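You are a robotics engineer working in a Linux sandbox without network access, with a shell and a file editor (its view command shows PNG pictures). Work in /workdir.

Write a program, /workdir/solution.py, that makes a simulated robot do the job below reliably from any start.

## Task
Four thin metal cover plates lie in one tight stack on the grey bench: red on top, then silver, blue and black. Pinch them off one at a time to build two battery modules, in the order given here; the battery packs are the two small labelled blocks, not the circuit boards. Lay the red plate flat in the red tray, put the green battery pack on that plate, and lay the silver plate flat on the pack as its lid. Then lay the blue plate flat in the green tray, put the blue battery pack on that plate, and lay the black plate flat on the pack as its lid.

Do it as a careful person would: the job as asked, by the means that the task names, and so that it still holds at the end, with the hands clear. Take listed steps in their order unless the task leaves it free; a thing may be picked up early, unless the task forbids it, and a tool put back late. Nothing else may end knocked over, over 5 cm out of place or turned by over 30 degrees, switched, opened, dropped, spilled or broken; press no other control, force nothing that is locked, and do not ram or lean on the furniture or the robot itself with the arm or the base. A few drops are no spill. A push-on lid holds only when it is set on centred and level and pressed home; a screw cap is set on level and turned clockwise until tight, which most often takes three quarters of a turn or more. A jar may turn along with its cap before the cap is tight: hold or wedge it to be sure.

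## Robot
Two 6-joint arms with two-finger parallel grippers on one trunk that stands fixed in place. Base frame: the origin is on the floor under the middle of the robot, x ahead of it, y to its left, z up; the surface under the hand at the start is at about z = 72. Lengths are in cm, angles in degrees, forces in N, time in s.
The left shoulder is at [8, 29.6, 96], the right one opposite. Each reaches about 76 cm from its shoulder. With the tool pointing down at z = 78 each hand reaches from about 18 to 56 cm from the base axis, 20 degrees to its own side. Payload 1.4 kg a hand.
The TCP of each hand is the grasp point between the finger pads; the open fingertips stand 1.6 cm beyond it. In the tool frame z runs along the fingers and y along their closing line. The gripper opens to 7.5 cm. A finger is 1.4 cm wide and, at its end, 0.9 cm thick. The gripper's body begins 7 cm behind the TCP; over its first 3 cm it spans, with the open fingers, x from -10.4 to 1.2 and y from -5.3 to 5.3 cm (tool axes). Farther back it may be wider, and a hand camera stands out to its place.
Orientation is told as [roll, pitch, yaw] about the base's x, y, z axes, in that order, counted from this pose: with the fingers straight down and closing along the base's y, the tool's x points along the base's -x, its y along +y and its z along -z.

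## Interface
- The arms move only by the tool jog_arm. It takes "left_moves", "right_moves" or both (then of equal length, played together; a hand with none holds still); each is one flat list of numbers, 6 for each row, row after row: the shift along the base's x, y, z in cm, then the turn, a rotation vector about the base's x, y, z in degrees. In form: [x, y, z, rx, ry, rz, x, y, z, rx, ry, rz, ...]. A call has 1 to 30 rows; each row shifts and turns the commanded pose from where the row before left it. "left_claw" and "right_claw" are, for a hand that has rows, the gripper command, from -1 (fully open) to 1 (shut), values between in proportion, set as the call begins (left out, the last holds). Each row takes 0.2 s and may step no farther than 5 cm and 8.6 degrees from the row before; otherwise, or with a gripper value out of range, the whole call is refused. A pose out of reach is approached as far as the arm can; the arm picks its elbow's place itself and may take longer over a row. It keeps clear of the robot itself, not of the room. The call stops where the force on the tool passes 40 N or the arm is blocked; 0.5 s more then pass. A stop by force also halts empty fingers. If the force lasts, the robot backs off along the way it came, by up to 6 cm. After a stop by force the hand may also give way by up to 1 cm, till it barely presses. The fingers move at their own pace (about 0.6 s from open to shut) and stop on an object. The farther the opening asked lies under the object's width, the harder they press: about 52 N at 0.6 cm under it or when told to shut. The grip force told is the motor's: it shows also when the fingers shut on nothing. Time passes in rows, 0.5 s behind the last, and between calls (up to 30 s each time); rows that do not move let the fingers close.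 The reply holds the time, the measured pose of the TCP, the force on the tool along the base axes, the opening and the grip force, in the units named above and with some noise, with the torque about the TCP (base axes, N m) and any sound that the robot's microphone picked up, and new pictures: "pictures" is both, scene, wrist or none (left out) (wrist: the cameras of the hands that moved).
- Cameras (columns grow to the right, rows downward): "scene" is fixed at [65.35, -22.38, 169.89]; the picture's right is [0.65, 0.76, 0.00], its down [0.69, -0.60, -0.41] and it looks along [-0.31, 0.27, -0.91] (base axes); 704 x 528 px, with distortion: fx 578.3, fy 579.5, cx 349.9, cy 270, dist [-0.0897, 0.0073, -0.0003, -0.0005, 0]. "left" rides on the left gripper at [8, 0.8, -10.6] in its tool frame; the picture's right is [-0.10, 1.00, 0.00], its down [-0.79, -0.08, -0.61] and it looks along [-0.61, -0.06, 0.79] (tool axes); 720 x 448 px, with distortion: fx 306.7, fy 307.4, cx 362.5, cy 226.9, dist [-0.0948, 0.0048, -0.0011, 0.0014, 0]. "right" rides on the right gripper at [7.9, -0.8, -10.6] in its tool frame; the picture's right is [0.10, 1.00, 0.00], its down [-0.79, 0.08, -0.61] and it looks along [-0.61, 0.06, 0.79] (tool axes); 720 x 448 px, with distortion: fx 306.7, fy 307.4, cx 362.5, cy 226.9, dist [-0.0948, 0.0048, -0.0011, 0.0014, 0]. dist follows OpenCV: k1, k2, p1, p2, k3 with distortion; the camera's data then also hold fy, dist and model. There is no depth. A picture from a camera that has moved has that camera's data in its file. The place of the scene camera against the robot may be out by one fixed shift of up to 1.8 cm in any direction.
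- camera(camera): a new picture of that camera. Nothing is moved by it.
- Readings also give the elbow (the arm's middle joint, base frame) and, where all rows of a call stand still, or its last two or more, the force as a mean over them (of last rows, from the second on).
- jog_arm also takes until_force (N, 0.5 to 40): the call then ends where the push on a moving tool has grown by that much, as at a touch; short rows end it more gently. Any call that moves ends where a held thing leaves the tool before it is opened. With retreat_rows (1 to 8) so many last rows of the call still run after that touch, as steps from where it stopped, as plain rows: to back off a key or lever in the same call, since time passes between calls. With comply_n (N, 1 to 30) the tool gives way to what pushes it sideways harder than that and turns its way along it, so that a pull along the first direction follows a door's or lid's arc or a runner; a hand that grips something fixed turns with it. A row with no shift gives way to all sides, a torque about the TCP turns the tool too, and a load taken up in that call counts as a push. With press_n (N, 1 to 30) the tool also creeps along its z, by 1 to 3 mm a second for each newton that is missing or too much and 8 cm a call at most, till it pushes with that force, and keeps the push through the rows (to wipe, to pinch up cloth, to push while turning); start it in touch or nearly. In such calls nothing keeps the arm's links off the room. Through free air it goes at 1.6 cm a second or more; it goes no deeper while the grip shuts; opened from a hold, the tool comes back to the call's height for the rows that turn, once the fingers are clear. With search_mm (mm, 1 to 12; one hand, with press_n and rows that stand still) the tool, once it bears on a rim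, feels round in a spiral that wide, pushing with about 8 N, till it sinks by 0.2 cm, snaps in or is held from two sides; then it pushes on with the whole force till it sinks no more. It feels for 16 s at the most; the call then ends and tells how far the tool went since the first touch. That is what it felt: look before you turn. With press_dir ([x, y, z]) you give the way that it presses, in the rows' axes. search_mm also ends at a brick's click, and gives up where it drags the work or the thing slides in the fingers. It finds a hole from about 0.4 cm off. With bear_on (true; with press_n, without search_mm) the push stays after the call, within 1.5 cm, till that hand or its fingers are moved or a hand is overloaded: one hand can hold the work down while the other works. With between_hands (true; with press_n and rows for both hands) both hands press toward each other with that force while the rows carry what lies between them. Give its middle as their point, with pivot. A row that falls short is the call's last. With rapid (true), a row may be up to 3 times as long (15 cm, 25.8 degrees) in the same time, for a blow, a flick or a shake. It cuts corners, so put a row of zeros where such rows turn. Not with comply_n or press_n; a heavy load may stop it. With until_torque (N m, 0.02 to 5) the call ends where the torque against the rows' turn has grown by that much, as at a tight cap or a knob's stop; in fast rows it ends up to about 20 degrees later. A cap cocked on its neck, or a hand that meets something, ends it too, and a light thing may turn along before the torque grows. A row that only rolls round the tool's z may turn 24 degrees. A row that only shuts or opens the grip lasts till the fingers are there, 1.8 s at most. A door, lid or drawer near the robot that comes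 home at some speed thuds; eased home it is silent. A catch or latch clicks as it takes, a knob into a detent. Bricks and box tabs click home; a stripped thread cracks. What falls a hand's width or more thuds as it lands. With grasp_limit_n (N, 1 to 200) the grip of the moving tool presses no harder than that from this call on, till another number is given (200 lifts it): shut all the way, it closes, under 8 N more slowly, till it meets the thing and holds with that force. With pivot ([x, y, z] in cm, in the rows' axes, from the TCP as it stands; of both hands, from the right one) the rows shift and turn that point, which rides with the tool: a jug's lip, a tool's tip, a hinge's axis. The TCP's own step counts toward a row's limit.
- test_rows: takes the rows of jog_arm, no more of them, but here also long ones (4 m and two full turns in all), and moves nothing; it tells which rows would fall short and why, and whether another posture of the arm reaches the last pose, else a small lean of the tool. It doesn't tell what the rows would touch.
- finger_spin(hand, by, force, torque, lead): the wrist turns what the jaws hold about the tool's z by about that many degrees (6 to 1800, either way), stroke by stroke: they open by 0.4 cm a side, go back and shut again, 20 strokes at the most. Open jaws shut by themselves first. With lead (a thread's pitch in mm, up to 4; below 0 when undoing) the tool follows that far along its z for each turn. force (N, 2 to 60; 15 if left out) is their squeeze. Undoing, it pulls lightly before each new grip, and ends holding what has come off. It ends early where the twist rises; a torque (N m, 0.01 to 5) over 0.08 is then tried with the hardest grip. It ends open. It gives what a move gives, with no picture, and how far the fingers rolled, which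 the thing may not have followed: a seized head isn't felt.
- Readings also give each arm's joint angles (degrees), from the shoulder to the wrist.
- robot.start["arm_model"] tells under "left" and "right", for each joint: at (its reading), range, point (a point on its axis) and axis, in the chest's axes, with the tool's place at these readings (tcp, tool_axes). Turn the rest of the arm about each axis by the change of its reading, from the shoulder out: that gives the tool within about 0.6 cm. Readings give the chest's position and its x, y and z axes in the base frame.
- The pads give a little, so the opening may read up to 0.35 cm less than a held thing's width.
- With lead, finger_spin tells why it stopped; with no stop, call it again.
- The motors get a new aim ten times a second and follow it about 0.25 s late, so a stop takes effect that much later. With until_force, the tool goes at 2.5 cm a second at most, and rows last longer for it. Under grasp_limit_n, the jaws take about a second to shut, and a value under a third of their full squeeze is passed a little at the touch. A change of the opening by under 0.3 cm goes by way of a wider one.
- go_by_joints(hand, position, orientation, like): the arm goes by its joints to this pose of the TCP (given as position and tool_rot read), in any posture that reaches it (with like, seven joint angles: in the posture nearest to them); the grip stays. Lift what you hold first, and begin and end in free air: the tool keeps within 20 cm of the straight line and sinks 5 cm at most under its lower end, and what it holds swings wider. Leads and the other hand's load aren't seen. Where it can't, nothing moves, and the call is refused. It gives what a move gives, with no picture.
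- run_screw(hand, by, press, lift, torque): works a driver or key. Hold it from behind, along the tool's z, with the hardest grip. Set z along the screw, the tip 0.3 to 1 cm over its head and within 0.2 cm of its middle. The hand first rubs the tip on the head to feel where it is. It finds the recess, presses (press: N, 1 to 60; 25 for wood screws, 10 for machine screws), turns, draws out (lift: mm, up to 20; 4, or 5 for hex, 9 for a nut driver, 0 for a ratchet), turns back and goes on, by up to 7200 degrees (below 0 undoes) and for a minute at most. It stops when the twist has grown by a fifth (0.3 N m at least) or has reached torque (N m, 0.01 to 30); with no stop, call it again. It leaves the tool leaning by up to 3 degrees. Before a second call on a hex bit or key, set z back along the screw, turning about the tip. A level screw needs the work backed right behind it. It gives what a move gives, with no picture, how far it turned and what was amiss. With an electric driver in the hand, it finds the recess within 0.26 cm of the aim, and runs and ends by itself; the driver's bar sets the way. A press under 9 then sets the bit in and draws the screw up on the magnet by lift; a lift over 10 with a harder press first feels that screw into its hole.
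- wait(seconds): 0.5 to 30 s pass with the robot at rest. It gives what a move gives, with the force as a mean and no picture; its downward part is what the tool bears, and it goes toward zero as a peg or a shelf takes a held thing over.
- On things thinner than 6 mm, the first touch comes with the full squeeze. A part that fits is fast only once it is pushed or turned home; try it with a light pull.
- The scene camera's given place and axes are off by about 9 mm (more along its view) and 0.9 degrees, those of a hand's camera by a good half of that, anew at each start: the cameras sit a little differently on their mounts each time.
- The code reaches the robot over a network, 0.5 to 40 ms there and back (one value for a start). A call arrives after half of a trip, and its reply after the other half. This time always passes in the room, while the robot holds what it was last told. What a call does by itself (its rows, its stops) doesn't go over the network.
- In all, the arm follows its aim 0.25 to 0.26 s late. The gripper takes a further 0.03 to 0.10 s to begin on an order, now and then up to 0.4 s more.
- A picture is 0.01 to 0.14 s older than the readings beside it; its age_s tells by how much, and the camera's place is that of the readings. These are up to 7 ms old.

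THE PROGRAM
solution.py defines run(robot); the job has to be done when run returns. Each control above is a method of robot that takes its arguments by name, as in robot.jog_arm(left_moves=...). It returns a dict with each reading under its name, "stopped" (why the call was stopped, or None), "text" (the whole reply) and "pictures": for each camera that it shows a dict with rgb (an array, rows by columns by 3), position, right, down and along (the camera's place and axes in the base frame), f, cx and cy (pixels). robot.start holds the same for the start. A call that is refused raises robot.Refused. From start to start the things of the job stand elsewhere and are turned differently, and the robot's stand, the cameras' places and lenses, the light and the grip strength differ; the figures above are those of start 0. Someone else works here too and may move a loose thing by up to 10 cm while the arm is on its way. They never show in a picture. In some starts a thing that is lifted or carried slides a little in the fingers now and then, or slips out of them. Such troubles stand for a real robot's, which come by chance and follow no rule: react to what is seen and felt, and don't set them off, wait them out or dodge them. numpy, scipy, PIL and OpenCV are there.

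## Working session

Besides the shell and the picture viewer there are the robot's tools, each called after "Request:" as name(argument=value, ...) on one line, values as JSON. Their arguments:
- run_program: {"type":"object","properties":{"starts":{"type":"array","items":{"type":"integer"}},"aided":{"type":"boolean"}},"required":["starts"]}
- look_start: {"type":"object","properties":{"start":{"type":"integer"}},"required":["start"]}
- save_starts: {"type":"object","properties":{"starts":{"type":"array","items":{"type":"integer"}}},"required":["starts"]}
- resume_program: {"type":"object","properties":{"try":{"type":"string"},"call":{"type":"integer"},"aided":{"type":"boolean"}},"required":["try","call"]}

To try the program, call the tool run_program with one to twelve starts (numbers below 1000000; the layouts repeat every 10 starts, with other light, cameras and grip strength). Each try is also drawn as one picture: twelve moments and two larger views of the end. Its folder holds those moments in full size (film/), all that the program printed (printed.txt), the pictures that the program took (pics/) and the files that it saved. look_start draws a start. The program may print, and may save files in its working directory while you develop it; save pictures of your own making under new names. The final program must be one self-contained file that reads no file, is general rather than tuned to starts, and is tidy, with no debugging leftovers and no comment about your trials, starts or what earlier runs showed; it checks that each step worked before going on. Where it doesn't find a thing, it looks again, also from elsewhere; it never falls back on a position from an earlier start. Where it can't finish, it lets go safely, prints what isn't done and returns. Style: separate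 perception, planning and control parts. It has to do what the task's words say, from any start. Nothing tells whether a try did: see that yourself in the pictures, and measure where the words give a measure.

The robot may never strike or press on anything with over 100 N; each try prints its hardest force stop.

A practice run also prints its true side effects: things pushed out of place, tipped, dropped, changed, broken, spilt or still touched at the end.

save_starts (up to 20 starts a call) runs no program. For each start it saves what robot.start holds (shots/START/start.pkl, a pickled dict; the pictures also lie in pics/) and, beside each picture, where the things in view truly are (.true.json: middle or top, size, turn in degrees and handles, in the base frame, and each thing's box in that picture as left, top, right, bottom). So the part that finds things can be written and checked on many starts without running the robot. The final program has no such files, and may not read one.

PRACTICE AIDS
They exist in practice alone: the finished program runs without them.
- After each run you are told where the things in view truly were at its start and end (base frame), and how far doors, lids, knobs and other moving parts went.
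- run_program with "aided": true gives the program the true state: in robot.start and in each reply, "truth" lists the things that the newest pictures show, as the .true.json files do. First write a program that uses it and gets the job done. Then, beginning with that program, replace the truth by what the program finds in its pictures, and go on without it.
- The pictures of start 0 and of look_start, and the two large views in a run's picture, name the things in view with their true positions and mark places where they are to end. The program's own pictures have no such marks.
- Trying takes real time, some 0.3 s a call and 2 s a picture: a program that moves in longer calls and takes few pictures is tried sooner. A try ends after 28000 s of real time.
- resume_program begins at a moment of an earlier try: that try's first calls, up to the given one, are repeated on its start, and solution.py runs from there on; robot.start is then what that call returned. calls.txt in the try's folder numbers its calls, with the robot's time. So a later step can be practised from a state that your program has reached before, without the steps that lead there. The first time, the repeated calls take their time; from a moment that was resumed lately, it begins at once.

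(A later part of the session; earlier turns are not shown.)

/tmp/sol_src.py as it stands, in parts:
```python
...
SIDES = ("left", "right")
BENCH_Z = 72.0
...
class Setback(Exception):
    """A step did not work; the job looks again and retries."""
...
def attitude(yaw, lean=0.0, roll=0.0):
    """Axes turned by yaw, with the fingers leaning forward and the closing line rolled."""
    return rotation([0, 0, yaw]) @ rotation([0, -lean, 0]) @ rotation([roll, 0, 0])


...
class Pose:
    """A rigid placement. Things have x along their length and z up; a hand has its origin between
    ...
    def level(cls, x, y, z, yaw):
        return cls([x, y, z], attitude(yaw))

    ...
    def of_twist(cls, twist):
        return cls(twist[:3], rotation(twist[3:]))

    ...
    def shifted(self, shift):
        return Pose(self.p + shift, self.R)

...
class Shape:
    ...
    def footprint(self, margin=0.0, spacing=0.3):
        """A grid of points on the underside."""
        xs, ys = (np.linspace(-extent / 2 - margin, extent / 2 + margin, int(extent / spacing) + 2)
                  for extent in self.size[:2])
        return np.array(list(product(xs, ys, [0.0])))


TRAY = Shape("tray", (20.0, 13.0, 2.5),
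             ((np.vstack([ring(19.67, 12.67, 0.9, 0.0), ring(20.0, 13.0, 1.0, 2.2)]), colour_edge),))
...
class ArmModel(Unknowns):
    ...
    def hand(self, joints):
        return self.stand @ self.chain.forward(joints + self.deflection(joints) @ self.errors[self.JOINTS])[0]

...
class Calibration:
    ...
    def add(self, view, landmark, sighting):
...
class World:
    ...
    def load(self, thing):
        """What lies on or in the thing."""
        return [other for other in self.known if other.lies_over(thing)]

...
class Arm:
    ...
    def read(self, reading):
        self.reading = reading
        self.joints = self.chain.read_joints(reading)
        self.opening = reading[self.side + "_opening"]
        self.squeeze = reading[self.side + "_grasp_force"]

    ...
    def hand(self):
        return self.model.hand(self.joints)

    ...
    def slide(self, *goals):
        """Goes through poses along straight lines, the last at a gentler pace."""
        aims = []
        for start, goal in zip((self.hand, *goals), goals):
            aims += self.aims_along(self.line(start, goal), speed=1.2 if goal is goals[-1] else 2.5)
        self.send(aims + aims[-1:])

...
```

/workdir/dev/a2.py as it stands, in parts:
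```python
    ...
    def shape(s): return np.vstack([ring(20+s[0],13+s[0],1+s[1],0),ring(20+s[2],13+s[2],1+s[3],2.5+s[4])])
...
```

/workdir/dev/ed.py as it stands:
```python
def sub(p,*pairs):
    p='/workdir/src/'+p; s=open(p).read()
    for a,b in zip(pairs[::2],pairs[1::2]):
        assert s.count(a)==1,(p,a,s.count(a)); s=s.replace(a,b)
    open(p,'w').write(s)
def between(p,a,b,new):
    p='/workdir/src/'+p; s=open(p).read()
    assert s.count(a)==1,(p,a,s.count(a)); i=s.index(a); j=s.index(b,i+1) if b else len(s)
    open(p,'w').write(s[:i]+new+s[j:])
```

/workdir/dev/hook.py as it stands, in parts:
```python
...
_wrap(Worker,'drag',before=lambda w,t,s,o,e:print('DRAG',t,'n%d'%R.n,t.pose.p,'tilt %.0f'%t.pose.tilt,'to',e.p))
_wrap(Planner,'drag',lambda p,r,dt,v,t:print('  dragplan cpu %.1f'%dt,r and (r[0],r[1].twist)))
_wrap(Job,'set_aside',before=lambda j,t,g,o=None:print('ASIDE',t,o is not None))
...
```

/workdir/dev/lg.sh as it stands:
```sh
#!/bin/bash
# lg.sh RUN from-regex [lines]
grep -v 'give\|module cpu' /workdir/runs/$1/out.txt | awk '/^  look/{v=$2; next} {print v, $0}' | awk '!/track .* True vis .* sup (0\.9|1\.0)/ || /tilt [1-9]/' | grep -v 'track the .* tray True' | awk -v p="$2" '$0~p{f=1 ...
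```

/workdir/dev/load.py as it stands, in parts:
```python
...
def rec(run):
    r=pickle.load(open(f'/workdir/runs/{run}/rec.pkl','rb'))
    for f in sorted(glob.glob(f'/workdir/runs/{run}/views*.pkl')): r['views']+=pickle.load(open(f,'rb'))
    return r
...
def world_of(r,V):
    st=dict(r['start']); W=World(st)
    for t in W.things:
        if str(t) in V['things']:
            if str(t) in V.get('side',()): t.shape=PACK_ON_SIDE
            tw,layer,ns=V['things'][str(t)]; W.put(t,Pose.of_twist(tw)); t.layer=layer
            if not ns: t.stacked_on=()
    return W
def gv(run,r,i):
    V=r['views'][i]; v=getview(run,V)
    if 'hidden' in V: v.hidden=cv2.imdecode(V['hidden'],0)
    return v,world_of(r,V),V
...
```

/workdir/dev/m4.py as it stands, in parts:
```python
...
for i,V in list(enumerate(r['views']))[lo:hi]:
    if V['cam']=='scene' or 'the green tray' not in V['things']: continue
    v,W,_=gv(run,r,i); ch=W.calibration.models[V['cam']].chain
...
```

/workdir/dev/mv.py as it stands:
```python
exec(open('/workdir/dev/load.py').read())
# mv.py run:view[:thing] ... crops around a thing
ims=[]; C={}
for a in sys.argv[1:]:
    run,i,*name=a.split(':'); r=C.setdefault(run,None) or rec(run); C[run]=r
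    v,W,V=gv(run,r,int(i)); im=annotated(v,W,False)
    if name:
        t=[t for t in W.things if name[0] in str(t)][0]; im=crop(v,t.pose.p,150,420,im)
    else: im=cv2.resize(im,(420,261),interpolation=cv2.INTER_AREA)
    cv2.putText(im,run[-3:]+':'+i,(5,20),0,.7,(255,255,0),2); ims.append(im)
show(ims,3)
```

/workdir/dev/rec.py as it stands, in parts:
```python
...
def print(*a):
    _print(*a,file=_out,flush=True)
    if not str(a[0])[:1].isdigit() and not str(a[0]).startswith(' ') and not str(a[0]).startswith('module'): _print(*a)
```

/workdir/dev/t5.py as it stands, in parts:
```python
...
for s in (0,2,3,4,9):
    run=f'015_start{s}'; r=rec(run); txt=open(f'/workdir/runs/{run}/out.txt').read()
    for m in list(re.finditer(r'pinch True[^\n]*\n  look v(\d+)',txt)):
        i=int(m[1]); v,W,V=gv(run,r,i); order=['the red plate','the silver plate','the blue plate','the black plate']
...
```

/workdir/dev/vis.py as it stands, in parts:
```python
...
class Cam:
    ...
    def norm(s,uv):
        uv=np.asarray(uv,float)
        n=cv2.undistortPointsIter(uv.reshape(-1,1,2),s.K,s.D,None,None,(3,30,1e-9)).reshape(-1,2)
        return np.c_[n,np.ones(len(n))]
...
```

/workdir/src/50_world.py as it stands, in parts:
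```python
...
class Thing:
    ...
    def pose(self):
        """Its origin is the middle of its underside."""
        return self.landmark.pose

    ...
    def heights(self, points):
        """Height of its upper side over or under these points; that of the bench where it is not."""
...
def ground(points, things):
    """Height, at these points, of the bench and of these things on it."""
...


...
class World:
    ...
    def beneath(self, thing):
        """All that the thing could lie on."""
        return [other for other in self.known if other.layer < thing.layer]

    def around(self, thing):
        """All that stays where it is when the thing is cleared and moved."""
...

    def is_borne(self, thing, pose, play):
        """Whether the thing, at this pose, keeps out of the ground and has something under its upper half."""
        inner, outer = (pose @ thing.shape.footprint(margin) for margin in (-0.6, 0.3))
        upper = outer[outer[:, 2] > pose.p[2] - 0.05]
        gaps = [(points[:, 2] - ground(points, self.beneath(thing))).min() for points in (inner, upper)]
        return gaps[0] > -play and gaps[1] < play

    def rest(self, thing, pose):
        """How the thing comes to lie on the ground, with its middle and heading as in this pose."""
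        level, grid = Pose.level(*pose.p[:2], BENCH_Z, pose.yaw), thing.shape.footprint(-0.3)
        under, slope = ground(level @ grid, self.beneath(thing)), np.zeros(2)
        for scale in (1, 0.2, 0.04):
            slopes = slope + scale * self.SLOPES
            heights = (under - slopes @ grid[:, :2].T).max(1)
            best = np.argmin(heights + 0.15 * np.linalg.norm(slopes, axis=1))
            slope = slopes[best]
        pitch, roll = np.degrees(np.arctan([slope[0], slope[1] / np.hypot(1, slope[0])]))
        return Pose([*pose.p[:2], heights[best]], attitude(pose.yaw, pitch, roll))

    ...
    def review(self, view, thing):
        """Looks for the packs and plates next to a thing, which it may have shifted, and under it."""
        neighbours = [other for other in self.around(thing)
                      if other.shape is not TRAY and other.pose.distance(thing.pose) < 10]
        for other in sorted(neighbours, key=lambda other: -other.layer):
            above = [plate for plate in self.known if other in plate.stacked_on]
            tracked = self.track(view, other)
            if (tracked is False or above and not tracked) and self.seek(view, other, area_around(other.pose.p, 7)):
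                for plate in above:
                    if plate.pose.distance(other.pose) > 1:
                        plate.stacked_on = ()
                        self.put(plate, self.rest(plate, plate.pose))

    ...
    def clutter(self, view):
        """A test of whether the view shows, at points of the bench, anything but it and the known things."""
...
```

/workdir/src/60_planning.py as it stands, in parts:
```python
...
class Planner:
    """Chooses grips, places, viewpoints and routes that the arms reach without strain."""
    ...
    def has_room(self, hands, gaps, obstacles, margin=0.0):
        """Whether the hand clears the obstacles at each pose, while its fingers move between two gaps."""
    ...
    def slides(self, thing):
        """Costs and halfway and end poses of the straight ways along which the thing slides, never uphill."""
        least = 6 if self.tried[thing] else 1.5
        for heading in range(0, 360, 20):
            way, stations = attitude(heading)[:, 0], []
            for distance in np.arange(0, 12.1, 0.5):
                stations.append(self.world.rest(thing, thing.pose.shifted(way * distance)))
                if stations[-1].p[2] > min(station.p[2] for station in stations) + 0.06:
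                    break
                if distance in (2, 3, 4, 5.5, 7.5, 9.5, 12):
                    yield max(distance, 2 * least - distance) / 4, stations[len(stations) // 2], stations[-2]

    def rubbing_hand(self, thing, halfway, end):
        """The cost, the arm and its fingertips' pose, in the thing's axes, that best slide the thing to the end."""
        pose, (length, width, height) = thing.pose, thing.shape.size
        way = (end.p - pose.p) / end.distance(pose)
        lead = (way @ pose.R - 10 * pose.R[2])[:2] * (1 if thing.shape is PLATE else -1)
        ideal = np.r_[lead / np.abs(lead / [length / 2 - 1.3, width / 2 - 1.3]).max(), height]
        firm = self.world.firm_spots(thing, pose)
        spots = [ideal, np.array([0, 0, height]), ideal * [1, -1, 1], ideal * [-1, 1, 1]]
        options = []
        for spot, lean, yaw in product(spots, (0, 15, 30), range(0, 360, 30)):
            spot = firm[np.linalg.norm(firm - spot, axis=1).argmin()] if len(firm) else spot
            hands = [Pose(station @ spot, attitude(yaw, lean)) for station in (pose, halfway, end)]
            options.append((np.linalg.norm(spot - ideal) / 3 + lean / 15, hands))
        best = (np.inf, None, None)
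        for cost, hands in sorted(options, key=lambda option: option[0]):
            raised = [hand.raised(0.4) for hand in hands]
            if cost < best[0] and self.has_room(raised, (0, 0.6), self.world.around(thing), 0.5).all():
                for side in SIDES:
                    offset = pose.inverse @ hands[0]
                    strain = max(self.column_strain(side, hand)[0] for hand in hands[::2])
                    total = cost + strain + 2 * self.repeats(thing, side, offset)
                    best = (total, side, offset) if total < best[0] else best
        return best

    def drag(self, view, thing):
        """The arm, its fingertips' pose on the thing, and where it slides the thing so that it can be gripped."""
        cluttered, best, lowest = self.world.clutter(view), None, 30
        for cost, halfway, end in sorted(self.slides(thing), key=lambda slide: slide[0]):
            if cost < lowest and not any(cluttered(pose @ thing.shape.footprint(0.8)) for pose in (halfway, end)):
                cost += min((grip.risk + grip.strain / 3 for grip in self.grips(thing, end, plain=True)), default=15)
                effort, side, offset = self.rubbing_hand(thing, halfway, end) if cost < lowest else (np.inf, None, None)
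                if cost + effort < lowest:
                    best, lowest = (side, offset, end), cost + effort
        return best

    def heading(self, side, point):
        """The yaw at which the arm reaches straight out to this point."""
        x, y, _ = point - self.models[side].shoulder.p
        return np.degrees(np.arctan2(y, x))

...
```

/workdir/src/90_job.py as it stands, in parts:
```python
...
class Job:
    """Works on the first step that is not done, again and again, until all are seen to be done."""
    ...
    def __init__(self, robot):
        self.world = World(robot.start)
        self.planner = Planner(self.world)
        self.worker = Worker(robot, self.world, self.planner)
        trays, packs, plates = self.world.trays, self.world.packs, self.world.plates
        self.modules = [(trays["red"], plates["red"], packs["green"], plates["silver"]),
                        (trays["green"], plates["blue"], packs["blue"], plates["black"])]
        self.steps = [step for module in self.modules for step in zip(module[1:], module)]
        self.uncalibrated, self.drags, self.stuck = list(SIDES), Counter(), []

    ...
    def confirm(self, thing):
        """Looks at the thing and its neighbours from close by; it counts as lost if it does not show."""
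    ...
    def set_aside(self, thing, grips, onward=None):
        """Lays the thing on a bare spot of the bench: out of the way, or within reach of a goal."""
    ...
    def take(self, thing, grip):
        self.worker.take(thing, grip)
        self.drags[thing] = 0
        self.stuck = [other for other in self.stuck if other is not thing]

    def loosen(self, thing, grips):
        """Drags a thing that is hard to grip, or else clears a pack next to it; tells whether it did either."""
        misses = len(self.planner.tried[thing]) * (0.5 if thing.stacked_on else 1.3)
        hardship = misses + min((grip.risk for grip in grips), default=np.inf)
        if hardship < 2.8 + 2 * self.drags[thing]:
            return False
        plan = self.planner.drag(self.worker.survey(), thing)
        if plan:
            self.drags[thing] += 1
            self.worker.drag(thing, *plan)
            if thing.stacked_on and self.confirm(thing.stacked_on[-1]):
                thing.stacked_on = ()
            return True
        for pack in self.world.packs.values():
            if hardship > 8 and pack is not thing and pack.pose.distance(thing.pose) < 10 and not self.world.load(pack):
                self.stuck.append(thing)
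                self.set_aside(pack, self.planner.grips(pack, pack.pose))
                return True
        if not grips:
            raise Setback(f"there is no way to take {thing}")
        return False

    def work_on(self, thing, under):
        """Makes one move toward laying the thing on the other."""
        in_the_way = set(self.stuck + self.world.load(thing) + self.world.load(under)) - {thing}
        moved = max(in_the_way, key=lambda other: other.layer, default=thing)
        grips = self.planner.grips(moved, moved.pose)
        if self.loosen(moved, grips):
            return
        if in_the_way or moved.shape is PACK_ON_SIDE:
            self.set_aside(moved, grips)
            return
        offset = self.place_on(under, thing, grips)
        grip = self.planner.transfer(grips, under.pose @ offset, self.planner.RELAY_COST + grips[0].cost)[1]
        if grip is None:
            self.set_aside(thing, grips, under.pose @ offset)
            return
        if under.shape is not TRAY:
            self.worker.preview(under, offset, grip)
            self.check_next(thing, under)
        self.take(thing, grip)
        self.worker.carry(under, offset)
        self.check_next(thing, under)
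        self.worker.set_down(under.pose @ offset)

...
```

View /workdir/pics/a.png

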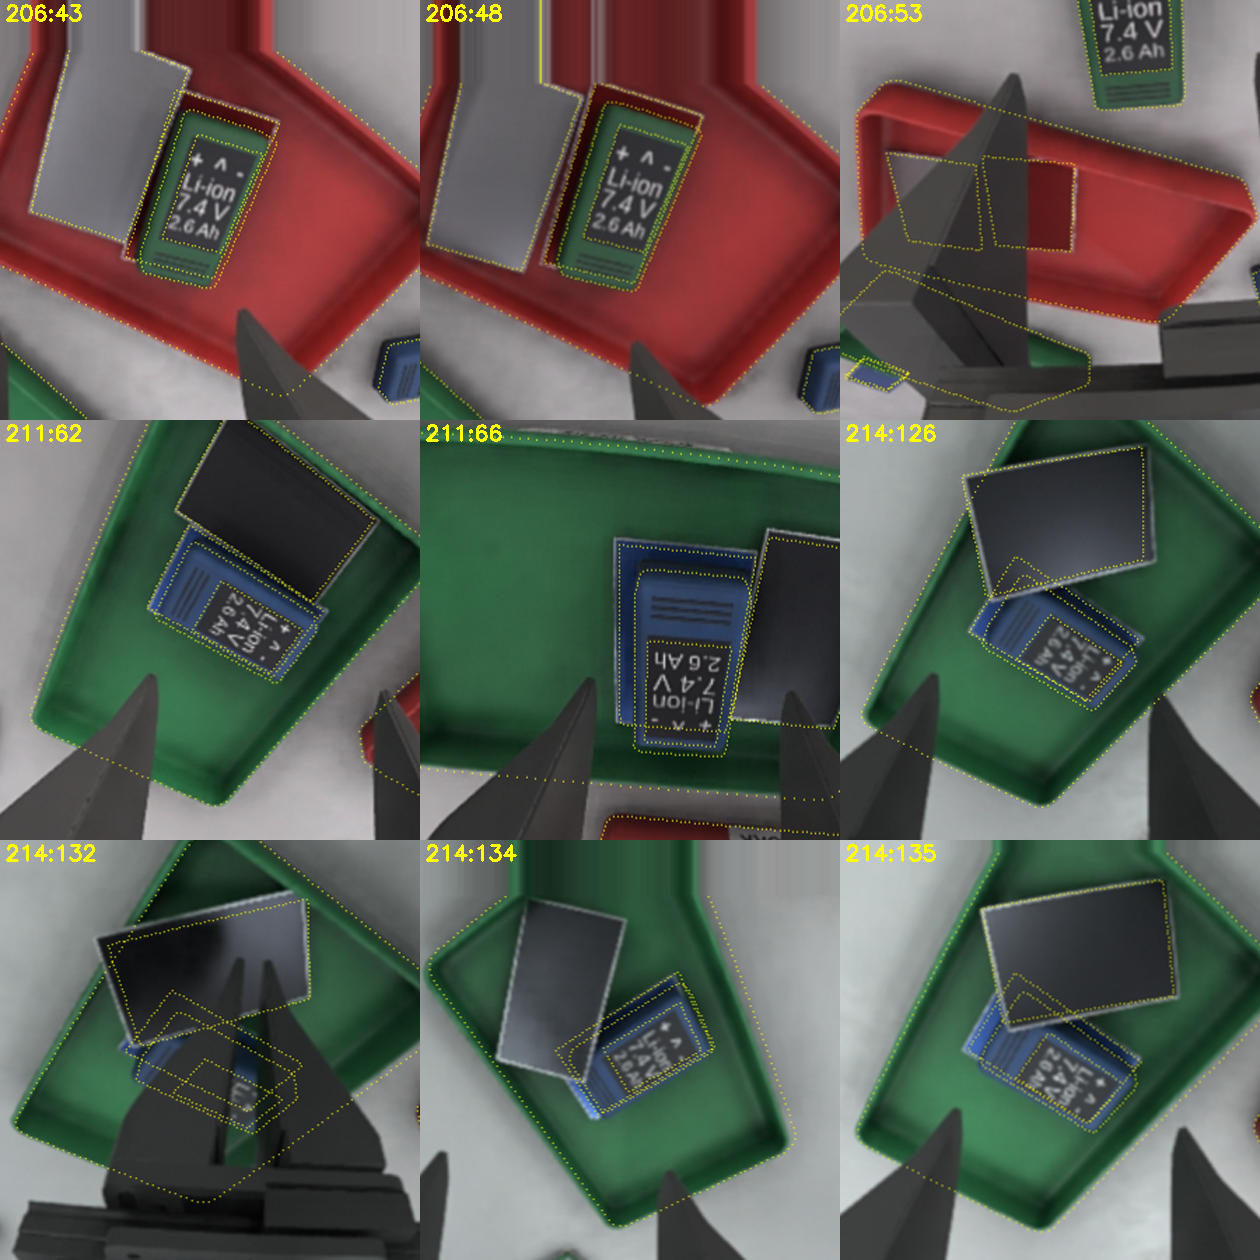

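```bash
cd /workdir; cat > dev/q2.py <<'E'
exec(open('/workdir/dev/load.py').read())
import re
# every drag of the given runs: predicted and true motion of thing and trays
for run in sys.argv[1:]:
    try: r=rec(run); L=open(f'/workdir/runs/{run}/out.txt').read().split('\n')
    except Exception as e: continue
    last=None
    for k,l in enumerate(L):
        m=re.match(r'  look v(\d+)',l)
        if m: last=int(m[1])
        if l.startswith('DRAG'):
            nxt=[x for x in L[k+1:k+60] if re.match(r' FIND|DRAG| TAKE|the ',x)]
            if not nxt or not nxt[0].startswith(' FIND'): continue
            j=L.index(nxt[0],k); vb=[int(re.match(r'  look v(\d+)',x)[1]) for x in L[k:j] if x.startswith('  look')][-1]
            if vb+2>=len(r['views']): continue
            A,B=r['views'][vb]['things'],r['views'][vb+2]['things']
            name=re.match(r'DRAG (the \w+ \w+)',l)[1]
            tr=' '.join('%s %s %.0f'%(t[4:7],(B[t][0]-A[t][0])[:2],(Pose.of_twist(B[t][0]).yaw-Pose.of_twist(A[t][0]).yaw+90)%180-90) for t in ('the red tray','the green tray') if t in A and t in B and np.linalg.norm((B[t][0]-A[t][0])[:2])>.4)
            print(run[-8:],'v%d'%vb,l[9:],'-> got',B[name][0][:3] if name in B else None,'| TRAY' if tr else '',tr)
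E
python3 dev/q2.py $(ls runs | grep -E '^0(1[6-9]|2[05]|36)_')
```

```text
_start10 v25 red plate n98 t217 [43.95 -3.86 72.    0.   -0.01 -1.11] -> got [39.74 -2.38 72.  ]  
_start10 v30 red plate n117 t263 [39.81 -2.5  72.   -0.01  0.   -0.66] -> got [39.78 -2.44 72.  ] | TRAY red [ 0.86 -0.04] 0
_start10 v35 red plate n136 t307 [39.85 -2.53 72.   -0.01  0.01 -0.79] -> got [40.38 -2.24 72.  ]  
_start10 v40 red plate n156 t354 [40.46 -2.31 72.   -0.01  0.01 -0.77] -> got [41.   -2.18 72.  ]  
_start12 v27 red plate n123 t281 [ 39.53   7.74  72.4   -0.04   0.03 135.01] -> got [40.06  7.9  72.38] | TRAY red [-0.13 -0.64] -0
_start12 v44 green pack n190 t398 [ 43.63  11.32  72.48   1.4    3.07 121.78] -> got [44.12 11.57 72.4 ]  
_start12 v66 silver plate n325 t664 [ 46.06   0.95  72.08   6.01   2.71 126.58] -> got [45.13  0.56 72.  ]  
7_start5 v27 green pack n102 t189 [ 41.82   5.7   72.53   2.99   0.7  174.54] -> got [41.59  4.21 72.55]  
7_start5 v84 silver plate n422 t767 [ 48.62 -24.66  72.23   5.2    5.9  104.14] -> got [ 49.92 -25.87  72.  ]  
7_start5 v103 silver plate n599 t1092 [ 51.3  -23.1   73.66  10.76 -18.56 113.56] -> got [ 50.8  -24.98  72.  ]  
7_start5 v145 blue plate n908 t1606 [ 42.7  -28.24  72.28  -3.09  -4.25  91.05] -> got [ 42.32 -27.01  72.2 ]  
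_start38 v42 silver plate n206 [50.23  1.12 73.21] tilt 20 to [51.38  2.08 73.33] -> got [51.47  1.5  72.  ]  
_start40 v36 silver plate n147 [ 54.34 -14.5   72.  ] tilt 0 to [ 55.59 -16.66  72.  ] -> got [ 55.35 -16.43  72.  ]  
_start40 v41 silver plate n166 [ 55.25 -16.43  72.  ] tilt 0 to [ 54.5  -15.14  72.  ] -> got [ 54.65 -14.98  72.  ]  
_start40 v49 silver plate n198 [ 54.6  -15.06  71.99] tilt 0 to [ 55.75 -16.03  72.  ] -> got [ 55.31 -15.59  72.  ]  
_start40 v54 silver plate n215 [ 55.26 -15.58  72.  ] tilt 0 to [ 56.01 -16.88  72.  ] -> got [ 56.   -16.84  72.  ]  
_start40 v64 silver plate n268 [ 55.67 -16.46  72.  ] tilt 0 to [ 54.52 -17.43  72.  ] -> got [ 54.86 -17.44  72.  ]  
_start40 v69 silver plate n288 [ 54.83 -17.33  72.  ] tilt 0 to [ 55.58 -16.04  72.  ] -> got [ 55.64 -16.36  72.  ]  
_start40 v100 black plate n469 [ 42.55 -10.38  74.76] tilt 6 to [42.29 -8.91 74.74] -> got [42.3  -8.93 74.98]  
_start41 v24 red plate n98 [ 47.1  -24.39  72.89] tilt 13 to [ 46.23 -29.32  72.6 ] -> got [ 46.3  -29.22  72.6 ]  
_start41 v35 red plate n167 [47.3  -0.92 72.  ] tilt 0 to [48.71 -1.43 72.  ] -> got None  
_start44 v49 green pack n210 [54.11 -2.19 72.  ] tilt 0 to [52.96 -1.23 72.  ] -> got [53.52 -1.64 72.  ]  
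_start47 v30 green pack n120 [45.08 11.48 72.55] tilt 3 to [46.49 11.99 72.4 ] -> got [46.37 11.93 72.4 ]  
_start47 v35 green pack n138 [46.35 11.9  72.4 ] tilt 0 to [47.85 11.9  72.4 ] -> got [47.97 11.79 72.4 ]  
_start47 v40 green pack n156 [47.91 11.71 72.4 ] tilt 0 to [46.5  12.22 72.4 ] -> got [46.72 12.32 72.4 ]  
_start47 v45 green pack n176 [46.71 12.32 72.4 ] tilt 0 to [51.41 10.61 72.4 ] -> got [51.36 10.57 72.4 ]  
_start47 v54 red plate n215 [48.2   6.47 72.4 ] tilt 0 to [46.29  8.07 72.4 ] -> got [46.44  8.13 72.4 ]  
_start47 v64 green pack n254 [40.82 18.04 72.  ] tilt 0 to [41.25 20.5  72.  ] -> got [41.07 20.51 72.  ]  
_start47 v104 silver plate n473 [26.54 11.06 72.  ] tilt 0 to [30.37 14.28 72.  ] -> got [30.74 14.34 72.  ]  
_start47 v119 green pack n551 [43.51  4.29 72.47] tilt 2 to [44.12  7.74 72.53] -> got [45.5   7.08 72.52]  
_start47 v136 green pack n624 [49.17 12.67 72.6 ] tilt 0 to [48.56  9.22 72.6 ] -> got [49.81  9.61 72.74]  
_start49 v41 blue pack n208 [61.74 17.55 72.  ] tilt 0 to [55.16 19.95 72.  ] -> got [59.96 18.16 72.  ]  
start200 v55 black plate n286 [ 44.63 -11.67  74.01] tilt 21 to [ 45.24 -15.12  73.81] -> got [ 45.75 -15.26  74.3 ]  
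start203 v19 red plate n66 [ 45.05 -16.24  72.48] tilt 6 to [ 41.55 -16.24  72.51] -> got [ 41.62 -16.38  72.6 ]  
start203 v55 silver plate n220 [ 44.74 -15.85  72.12] tilt 2 to [ 37.74 -15.85  72.  ] -> got [ 37.74 -16.02  72.  ]  
start203 v98 black plate n459 [37.65 -2.76 74.27] tilt 1 to [36.79  2.16 74.55] -> got None | TRAY red [-0.22  1.23] 5
start206 v46 silver plate n240 [37.38  6.62 72.51] tilt 2 to [37.64  5.14 72.4 ] -> got [37.68  4.98 72.4 ]  
start211 v22 red plate n76 [40.77  3.83 72.4 ] tilt 0 to [38.86  5.44 72.4 ] -> got [38.85  5.16 72.4 ]  
start214 v36 green pack n132 [42.76 15.6  73.47] tilt 46 to [43.62 20.52 72.  ] -> got [43.87 20.22 72.  ]  
start214 v57 silver plate n237 [31.65  9.58 74.66] tilt 3 to [30.78 14.51 74.53] -> got [30.62 13.74 73.56] | TRAY red [-1.48  3.56] -7
start214 v68 silver plate n272 [30.59 13.81 74.01] tilt 36 to [29.72 18.73 74.51] -> got None | TRAY red [-0.93  1.07] -2
start214 v83 silver plate n327 [29.7  15.26 72.48] tilt 2 to [33.53 12.05 72.53] -> got [33.1  12.22 72.53]  
start214 v132 black plate n593 [ 37.77 -13.34  73.62] tilt 20 to [ 38.03 -11.86  73.81] -> got None  
start215 v23 red plate n74 [32.49 -1.66 73.51] tilt 27 to [33.09  1.78 72.4 ] -> got [32.74 -0.34 72.4 ]  
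start215 v28 red plate n92 [32.73 -0.4  72.4 ] tilt 0 to [31.48  1.76 72.4 ] -> got [31.52  1.49 72.4 ]  
start215 v40 green pack n141 [30.77  5.66 72.5 ] tilt 3 to [32.18  6.18 72.5 ] -> got [31.83  6.17 72.4 ]  
start215 v45 green pack n159 [31.83  6.14 72.4 ] tilt 0 to [38.41  3.75 72.5 ] -> got [37.77  3.87 72.52]  
start215 v63 silver plate n238 [33.7  -4.3  74.53] tilt 0 to [35.2  -4.3  73.95] -> got [34.9  -4.25 74.53]  
start215 v68 silver plate n256 [34.87 -4.26 74.53] tilt 0 to [36.37 -4.26 73.95] -> got [36.14 -4.31 74.54]  
start215 v73 silver plate n274 [36.12 -4.3  74.54] tilt 0 to [37.62 -4.3  73.91] -> got [37.67 -4.27 74.54]  
start215 v78 silver plate n292 [37.66 -4.27 74.54] tilt 0 to [36.16 -4.27 73.95] -> got [36.46 -4.63 74.54]  
```

```bash
cd /workdir; cat > /tmp/e.py <<'E'
exec(open('/workdir/dev/ed.py').read())
sub('50_world.py',
'''        level, grid = Pose.level(*pose.p[:2], BENCH_Z, pose.yaw), thing.shape.footprint(-0.3)
        under, slope = ground(level @ grid, self.beneath(thing)), np.zeros(2)
''','''        points, slope = pose @ thing.shape.footprint(-0.3), np.zeros(2)
        under, grid = ground(points, self.beneath(thing)), (points - pose.p) @ attitude(pose.yaw)
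''')
E
python3 /tmp/e.py; cat > dev/q3.py <<'E'
exec(open('/workdir/dev/load.py').read())
import re
# states at which a drag was planned
S=[]
for run in sys.argv[1:]:
    try: r=rec(run); L=open(f'/workdir/runs/{run}/out.txt').read().split('\n')
    except Exception as e: continue
    last=None; seen=set()
    for k,l in enumerate(L):
        m=re.match(r'  look v(\d+)',l)
        if m: last=int(m[1])
        m=re.match(r'(?:DRAG|there is no way to take) (the \w+ \w+)',l)
        if m and last<len(r['views']) and r['views'][last]['cam']=='scene':
            V=r['views'][last]; name=m[1]
            if name not in V['things']: continue
            key=(name,tuple(np.round(V['things'][name][0][:3])),len(V['things']),l[:4])
            if key in seen: continue
            seen.add(key); S.append((run,last,name))
            W=world_of(r,V); t=[t for t in W.things if str(t)==name][0]
            if t.pose.tilt>4:
                a=W.rest(t,Pose.level(*t.pose.p,t.pose.yaw)); b=W.rest(t,t.pose)
                print(run,last,name,'z %.2f tilt %.0f | old %.2f %.0f | new %.2f %.0f'%(t.pose.p[2],t.pose.tilt,a.p[2],a.tilt,b.p[2],b.tilt))
pickle.dump(S,open('/tmp/S.pkl','wb')); print(len(S))
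E
python3 dev/q3.py $(ls runs | grep -E '^0(1[89]|2[05]|36)_')
```

```text
018_start38 34 the silver plate z 73.18 tilt 20 | old 73.54 20 | new 73.51 20
019_start40 30 the silver plate z 72.58 tilt 12 | old 72.00 0 | new 72.00 0
019_start40 98 the black plate z 74.76 tilt 6 | old 74.70 7 | new 74.70 7
019_start41 22 the red plate z 72.89 tilt 13 | old 72.60 0 | new 72.60 0
019_start48 23 the red plate z 73.59 tilt 18 | old 73.69 17 | new 73.68 18
020_start44 43 the red plate z 74.93 tilt 46 | old 73.54 26 | new 72.40 0
036_start200 53 the black plate z 74.01 tilt 21 | old 73.94 20 | new 73.91 20
036_start203 17 the red plate z 72.48 tilt 6 | old 72.52 7 | new 72.52 7
036_start214 34 the green pack z 73.47 tilt 46 | old 73.50 43 | new 73.50 43
036_start214 60 the silver plate z 73.51 tilt 23 | old 74.63 3 | new 73.64 31
036_start214 127 the black plate z 73.66 tilt 20 | old 73.87 20 | new 73.82 20
036_start214 136 the black plate z 73.54 tilt 18 | old 73.77 18 | new 73.76 18
036_start215 21 the red plate z 73.51 tilt 27 | old 73.59 28 | new 73.52 30
47
```

```bash
cd /workdir; cat > /tmp/e.py <<'E'
exec(open('/workdir/dev/ed.py').read())
sub('50_world.py',
'''    def is_borne(self''','''    def neighbours(self, thing):
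        """The packs and plates within a finger's room of the thing, and what lies on them, the topmost first."""
        points = thing.pose @ thing.shape.footprint(1.6)
        near = [other for other in self.around(thing)
                if other.shape is not TRAY and (other.heights(points) > BENCH_Z).any()]
        return sorted(set(near).union(*map(self.load, near)) - {thing}, key=lambda other: -other.layer)

    def is_borne(self''',
'''        neighbours = [other for other in self.around(thing)
                      if other.shape is not TRAY and other.pose.distance(thing.pose) < 10]
        for other in sorted(neighbours, key=lambda other: -other.layer):
''','''        near = [other for other in self.around(thing)
                if other.shape is not TRAY and other.pose.distance(thing.pose) < 10]
        for other in sorted(near, key=lambda other: -other.layer):
''')
sub('60_planning.py',
'''        best = (np.inf, None, None)
        for cost, hands in sorted(options, key=lambda option: option[0]):
            raised = [hand.raised(0.4) for hand in hands]
            if cost < best[0] and self.has_room(raised, (0, 0.6), self.world.around(thing), 0.5).all():
''','''        best, others = (np.inf, None, None), [other for other in self.world.known if other is not thing]
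        for cost, hands in sorted(options, key=lambda option: option[0]):
            if cost < best[0] and self.has_room([hand.raised(0.4) for hand in hands], (0, 0.6), others, 0.5).all():
''')
between('60_planning.py','    def drag(self','    def heading(self','''    def drawback(self, thing, end, shunned):
        """What speaks against sliding the thing to this end: staying near a shunned pose, or else a poor grip."""
        if shunned:
            gain = end.distance(shunned) - thing.pose.distance(shunned)
            return 2 * max(0, 4 - gain) if gain > 1 else np.inf
        return min((grip.risk + grip.strain / 3 for grip in self.grips(thing, end, plain=True)), default=np.inf)

    def drag(self, view, thing, shunned):
        """The arm, its fingertips' pose on the thing, and the end of the thing's best slide."""
        cluttered, best, lowest = self.world.clutter(view), None, 30
        for cost, halfway, end in sorted(self.slides(thing), key=lambda slide: slide[0]):
            if cost < lowest and not any(cluttered(pose @ thing.shape.footprint(0.8)) for pose in (halfway, end)):
                cost += self.drawback(thing, end, shunned)
                effort, side, offset = self.rubbing_hand(thing, halfway, end) if cost < lowest else (np.inf, None, None)
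                if cost + effort < lowest:
                    best, lowest = (side, offset, end), cost + effort
        return best

''')
sub('60_planning.py',
'''            way, stations = attitude(heading)[:, 0], []
            for distance in np.arange(0, 12.1, 0.5):
                stations.append(self.world.rest(thing, thing.pose.shifted(way * distance)))
''','''            way, stations = attitude(heading)[:, 0], [self.world.rest(thing, thing.pose)]
            for distance in np.arange(0.5, 12.1, 0.5):
                stations.append(self.world.rest(thing, stations[-1].shifted(way / 2)))
''')
between('90_job.py','    def loosen(self','    def work_on(self','''    def drag(self, view, thing, shunned=None):
        """Slides the thing away from a pose, or else to where it can be gripped; tells whether it could."""
        plan = self.planner.drag(view, thing, shunned)
        if plan:
            self.drags[thing] += 1
            self.worker.drag(thing, *plan)
            if thing.stacked_on and self.confirm(thing.stacked_on[-1]):
                thing.stacked_on = ()
        return bool(plan)

    def make_room(self, view, thing):
        """Takes or drags a neighbour away from a thing that is stuck; tells whether it could."""
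        for other in self.world.neighbours(thing):
            load, grips = set(self.world.load(other)), self.planner.grips(other, other.pose)
            self.stuck.add(thing)
            if not load and grips and grips[0].cost < 5:
                self.set_aside(other, grips)
                return True
            if load <= {thing} and self.drag(view, other, thing.pose):
                return True
        return False

    def loosen(self, thing, grips):
        """Moves a thing that is hard to grip, or what hems it in; tells whether it did either."""
        misses = len(self.planner.tried[thing]) * (0.5 if thing.stacked_on else 1.3)
        hardship = misses + min((grip.risk for grip in grips), default=np.inf)
        if hardship < 2.8 + 2 * self.drags[thing]:
            return False
        view = self.worker.survey()
        if self.drag(view, thing):
            return True
        if hardship > 8 and (self.make_room(view, thing) or self.drag(view, thing, thing.pose)):
            return True
        if not grips:
            raise Setback(f"there is no way to take {thing}")
        return False

''')
sub('90_job.py','''list(SIDES), Counter(), []''','''list(SIDES), Counter(), set()''',
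'''        self.stuck = [other for other in self.stuck if other is not thing]
''','''        self.stuck.discard(thing)
''',
'''set(self.stuck + self.world.load(thing) + self.world.load(under)) - {thing}''','''self.stuck.union(self.world.load(thing), self.world.load(under)) - {thing}''')
E
python3 /tmp/e.py; sed -i "s/lambda p,r,dt,v,t:print('  dragplan/lambda p,r,dt,v,t,sh:print('  dragplan',t,'away' if sh else '','/" dev/hook.py; grep dragplan dev/hook.py
cat > dev/q4.py <<'E'
exec(open('/workdir/dev/load.py').read())
import time
S=pickle.load(open('/tmp/S.pkl','rb')); C={}
if len(sys.argv)>1: S=[s for s in S if any(a in s[0] for a in sys.argv[1:])]
class Done(Exception): pass
for run,i,name in S:
    if run not in C: C={run:rec(run)}
    r=C[run]; v,W,V=gv(run,r,i); t=[t for t in W.things if str(t)==name][0]
    J=Job.__new__(Job); J.world=W; J.planner=Planner(W); J.drags=Counter(); J.stuck=set(); out=[]
    class Wk:
        def survey(s): return v
        def drag(s,th,side,off,end): out.append('drag %s %s by %s z %.1f->%.1f spot %s'%(th,side,(end.p-th.pose.p)[:2],th.pose.p[2],end.p[2],off.p[:2]))
    J.worker=Wk(); J.set_aside=lambda th,g:out.append('aside %s'%th); J.confirm=lambda t:True
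    t0=time.time(); g=J.planner.grips(t,t.pose)
    try: res=J.loosen(t,g)
    except Setback as e: res=e
    print(run[-8:],i,name[4:],'tilt %.0f'%t.pose.tilt,'risk %.1f'%min([x.risk for x in g],default=np.inf),res,out,'stuck' if J.stuck else '','%.1fs'%(time.time()-t0))
E
python3 dev/q4.py
```

```text
_wrap(Planner,'drag',lambda p,r,dt,v,t,sh:print('  dragplan',t,'away' if sh else '',' cpu %.1f'%dt,r and (r[0],r[1].twist)))
_start38 34 silver plate tilt 20 risk 6.0 True ['drag the silver plate left by [1.41 0.51] z 73.2->73.4 spot [ 0.69 -0.39]']  3.3s
_start38 64 silver plate tilt 0 risk 7.6 True ['drag the silver plate left by [-1.5  0. ] z 72.0->72.0 spot [0.69 1.16]']  4.4s
_start40 30 silver plate tilt 12 risk inf True ['drag the silver plate right by [ 2.35 -0.86] z 72.6->72.0 spot [ 0.14 -0.13]']  5.1s
_start40 34 silver plate tilt 0 risk inf True ['drag the silver plate right by [ 2.35 -0.86] z 72.0->72.0 spot [-0.41  1.16]']  5.4s
_start40 39 silver plate tilt 0 risk inf True ['drag the silver plate right by [1.5 0. ] z 72.0->72.0 spot [ 0.14 -0.13]']  3.3s
_start40 44 silver plate tilt 0 risk inf True ['drag the silver plate right by [ 1.92 -1.61] z 72.0->72.0 spot [-1.23 -1.16]']  3.6s
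_start40 62 silver plate tilt 0 risk 3.8 True ['drag the silver plate right by [1.15 0.96] z 72.0->72.0 spot [0.69 1.16]']  3.3s
_start40 67 silver plate tilt 0 risk 7.8 True ['drag the silver plate right by [1.5 0. ] z 72.0->72.0 spot [ 0.14 -0.13]']  3.4s
_start40 98 black plate tilt 6 risk 3.5 True ['drag the black plate right by [-0.26  1.48] z 74.8->74.7 spot [ 1.51 -0.91]']  2.4s
_start41 22 red plate tilt 13 risk inf True ['drag the red plate right by [-0.26 -1.48] z 72.9->72.6 spot [-0.41  0.65]']  3.3s
_start41 33 red plate tilt 0 risk 7.8 True ['drag the red plate right by [ 1.41 -0.51] z 72.0->72.0 spot [-0.14 -1.16]']  1.3s
_start48 23 red plate tilt 18 risk 5.0 True ['drag the red plate left by [-1.25  2.17] z 73.6->72.4 spot [ 1.23 -0.91]']  1.6s
_start44 43 red plate tilt 46 risk 4.1 True ['drag the red plate left by [-3.29  1.2 ] z 74.9->72.4 spot [0.38 1.2 ]']  1.1s
_start44 47 green pack tilt 0 risk 3.0 True ['drag the green pack right by [-2.35  0.86] z 72.0->72.0 spot [-1.6   0.62]']  30.0s
_start47 28 green pack tilt 3 risk 5.8 False []  0.8s
_start47 33 green pack tilt 0 risk inf True ['drag the red plate left by [5. 0.] z 72.4->72.4 spot [ 2.6  -0.13]'] stuck 4.5s
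_start47 38 green pack tilt 0 risk inf True ['drag the red plate left by [-2.35 -0.86] z 72.4->72.4 spot [2.6  1.16]'] stuck 2.4s
_start47 43 green pack tilt 0 risk inf True ['drag the green pack left by [ 4.7  -1.71] z 72.4->72.4 spot [ 2.13 -0.37]']  0.7s
_start47 52 red plate tilt 0 risk inf True ['drag the red plate left by [-0.75  1.3 ] z 72.4->72.4 spot [ 0.69 -1.16]']  1.9s
_start47 62 green pack tilt 0 risk 3.0 True ['drag the green pack left by [0.43 2.46] z 72.0->72.0 spot [0.   0.62]']  2.9s
_start47 102 silver plate tilt 0 risk 0.6 False []  0.7s
_start47 117 green pack tilt 2 risk inf True ['drag the green pack left by [1.75 3.03] z 72.5->72.5 spot [0.73 0.6 ]']  1.6s
_start47 130 green pack tilt 0 risk 3.2 True ['drag the green pack left by [-0.75 -1.3 ] z 72.6->72.6 spot [-0.27 -0.62]']  2.5s
_start47 134 green pack tilt 0 risk inf True ['drag the green pack left by [-0.61 -3.45] z 72.6->72.6 spot [-0.11 -0.6 ]']  1.7s
_start49 39 blue pack tilt 0 risk 3.1 True ['drag the blue pack left by [-5.  0.] z 72.0->72.0 spot [-0.    0.62]']  20.6s
start200 53 black plate tilt 21 risk 2.7 False []  0.3s
start203 17 red plate tilt 6 risk 3.5 True ['drag the red plate right by [-3.5  0. ] z 72.5->72.5 spot [2.33 0.13]']  1.5s
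start203 53 silver plate tilt 2 risk 4.0 True ['drag the silver plate right by [-7.  0.] z 72.1->72.0 spot [0.41 1.16]']  1.3s
start203 96 black plate tilt 1 risk inf True ['drag the black plate left by [-0.87  4.92] z 74.3->74.5 spot [1.78 0.91]']  1.3s
start206 44 silver plate tilt 2 risk inf True ['aside the green pack'] stuck 1.2s
start206 54 silver plate tilt 0 risk inf True ['drag the red plate left by [5. 0.] z 72.4->72.4 spot [-0.69 -1.16]'] stuck 1.4s
start211 20 red plate tilt 0 risk inf True ['drag the red plate left by [-1.92  1.61] z 72.4->72.4 spot [0.96 1.16]']  1.6s
start211 68 black plate tilt 0 risk inf True ['drag the blue plate right by [ 4.7  -1.71] z 72.4->72.4 spot [-0.41 -1.16]'] stuck 2.0s
start214 34 green pack tilt 46 risk 7.1 True ['drag the green pack left by [ 6.89 -5.79] z 73.5->72.0 spot [-0.06 -0.6 ]']  1.4s
start214 55 silver plate tilt 3 risk 3.5 True ['drag the silver plate left by [-0.87  4.92] z 74.7->74.5 spot [1.23 1.68]']  1.6s
start214 60 silver plate tilt 23 risk inf True ['drag the green pack left by [ 3.83 -3.21] z 72.5->72.5 spot [0.53 0.62]'] stuck 2.2s
start214 81 silver plate tilt 2 risk inf True ['drag the silver plate left by [2.5 0. ] z 72.5->72.5 spot [-0.14 -1.16]']  1.4s
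start214 127 black plate tilt 20 risk 3.6 True ['drag the black plate right by [0.26 1.48] z 73.7->73.8 spot [ 2.7  -0.43]']  0.6s
start214 136 black plate tilt 18 risk inf True ['drag the black plate right by [0.26 1.48] z 73.5->73.8 spot [-2.06 -1.42]']  0.5s
start215 21 red plate tilt 27 risk inf True ['drag the red plate left by [-1.75  3.03] z 73.5->72.4 spot [-0.14  1.16]']  1.4s
start215 26 red plate tilt 0 risk inf True ['drag the red plate left by [-1.25  2.17] z 72.4->72.4 spot [-0.69  1.16]']  2.1s
start215 38 green pack tilt 3 risk 7.2 False []  0.7s
start215 43 green pack tilt 0 risk inf True ['drag the green pack left by [ 6.58 -2.39] z 72.4->72.5 spot [ 2.13 -0.62]']  1.1s
start215 61 silver plate tilt 0 risk inf True ['drag the green pack left by [3.83 3.21] z 72.6->72.5 spot [0.8  0.62]'] stuck 1.7s
start215 66 silver plate tilt 0 risk inf True ['drag the green pack left by [-2.5   4.33] z 72.6->72.4 spot [-0.27  0.62]'] stuck 1.8s
start215 71 silver plate tilt 0 risk inf True ['drag the green pack left by [-2.5   4.33] z 72.6->72.4 spot [-0.27  0.62]'] stuck 1.7s
start215 76 silver plate tilt 0 risk inf True ['aside the green pack'] stuck 0.9s
```

```bash
cd /workdir; python3 dev/mv.py "036_start215:60:silver" "036_start215:63:silver" "036_start215:80:silver" "036_start203:95:black" "036_start214:54:silver" "036_start214:59:silver"; bash dev/lg.sh 036_start215 "DROP of the silver" 45 | grep -v "track\|FIND"
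```

```text
v58 FORCED DROP of the silver plate at n230 [ 0.28  4.76  0.    0.    0.   -0.18]
v58   let go n230 t487 [-0.13 -5.15  2.95 -0.52  0.74  0.31]
v59     seek the silver plate  True cpu 4.5 merit 1.00 vis 1.00 at [33.67 -4.33 74.53] err [-0.73 -0.23  0.04] yaw 0 tilt 0/0
v61   dragplan cpu 0.6 ('right', array([ 2.7 ,  0.1 ,  0.2 ,  0.34, -0.06, -1.35]))
v61 DRAG the silver plate n238 [33.7  -4.3  74.53] tilt 0 to [35.2  -4.3  73.95]
v64     seek the silver plate  True cpu 5.1 merit 0.98 vis 0.93 at [34.9  -4.25 74.53] err [-0.7  -0.15  0.03] yaw 0 tilt 0/0
v66   dragplan cpu 0.6 ('right', array([ 2.7 ,  0.1 ,  0.2 ,  0.34, -0.06, -1.44]))
v66 DRAG the silver plate n256 [34.87 -4.26 74.53] tilt 0 to [36.37 -4.26 73.95]
v69     seek the silver plate  True cpu 4.7 merit 0.98 vis 0.94 at [36.14 -4.31 74.54] err [-0.76 -0.11  0.04] yaw 0 tilt 0/0
v71   dragplan cpu 0.6 ('right', array([ 2.7 ,  0.1 ,  0.2 ,  0.34,  0.06, -1.47]))
v71 DRAG the silver plate n274 [36.12 -4.3  74.54] tilt 0 to [37.62 -4.3  73.91]
v74     seek the silver plate  True cpu 5.0 merit 0.99 vis 0.95 at [37.67 -4.27 74.54] err [-0.73 -0.07  0.04] yaw 0 tilt 0/0
v76   dragplan cpu 0.7 ('left', array([-2.7 ,  0.22,  0.2 ,  0.34, -0.06, -1.1 ]))
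v76 DRAG the silver plate n292 [37.66 -4.27 74.54] tilt 0 to [36.16 -4.27 73.95]
v79     seek the silver plate  True cpu 1.8 merit 0.98 vis 0.95 at [36.46 -4.64 74.54] err [-0.84 -0.04  0.04] yaw 1 tilt 0/0
v81  TAKE the silver plate n312 t686 right shallow risk 4.6 strain 0.0 [2.4 0.  0.1 0.  0.  0. ]
v84   felt -0.17 deeper 0.00 [ 0.    0.   -0.17 -0.07 -0.    0.  ]
v84     shut [ 0.02 -0.08 -0.06] 4.94 15.3
v84   pinch True n336 t728 [ 0.02 -0.08 -0.06  0.12  0.06 -0.2 ] 4.94 15.3
v85   let go n344 t740 [ 0.1  -0.22  0.03 -0.01  0.05  0.04]
v86   RESULT the silver plate [ -0.09   0.33   0.01   0.23   0.17 179.95]
v86  TAKE the blue plate n349 t745 right shallow risk 0.6 strain 0.0 [0.  0.  0.1 0.  0.  0. ]
v89   felt -0.18 deeper 0.00 [ 0.    0.   -0.18  0.3   0.   -0.  ]
v89     shut [-0.15  0.   -0.  ] 4.93 15.4
v89   pinch True n371 t789 [-0.15  0.   -0.    0.08 -0.16 -0.1 ] 4.93 15.4
v91 FORCED DROP of the blue plate at n378 [ 4.94 -2.68  0.    0.    0.   14.88]
v91   let go n378 t799 [  5.57  -9.25   1.64   0.39   0.31 103.55]
v92     seek the blue plate  True cpu 2.5 merit 0.86 vis 1.00 at [41.61 -9.85 74.11] err [-0.9  -0.28  0.53] yaw 1 tilt 22/18
v93  TAKE the blue plate n384 t811 right deep risk 0.1 strain 0.0 [ 0.8   0.   -0.45  0.    0.    0.  ]
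```

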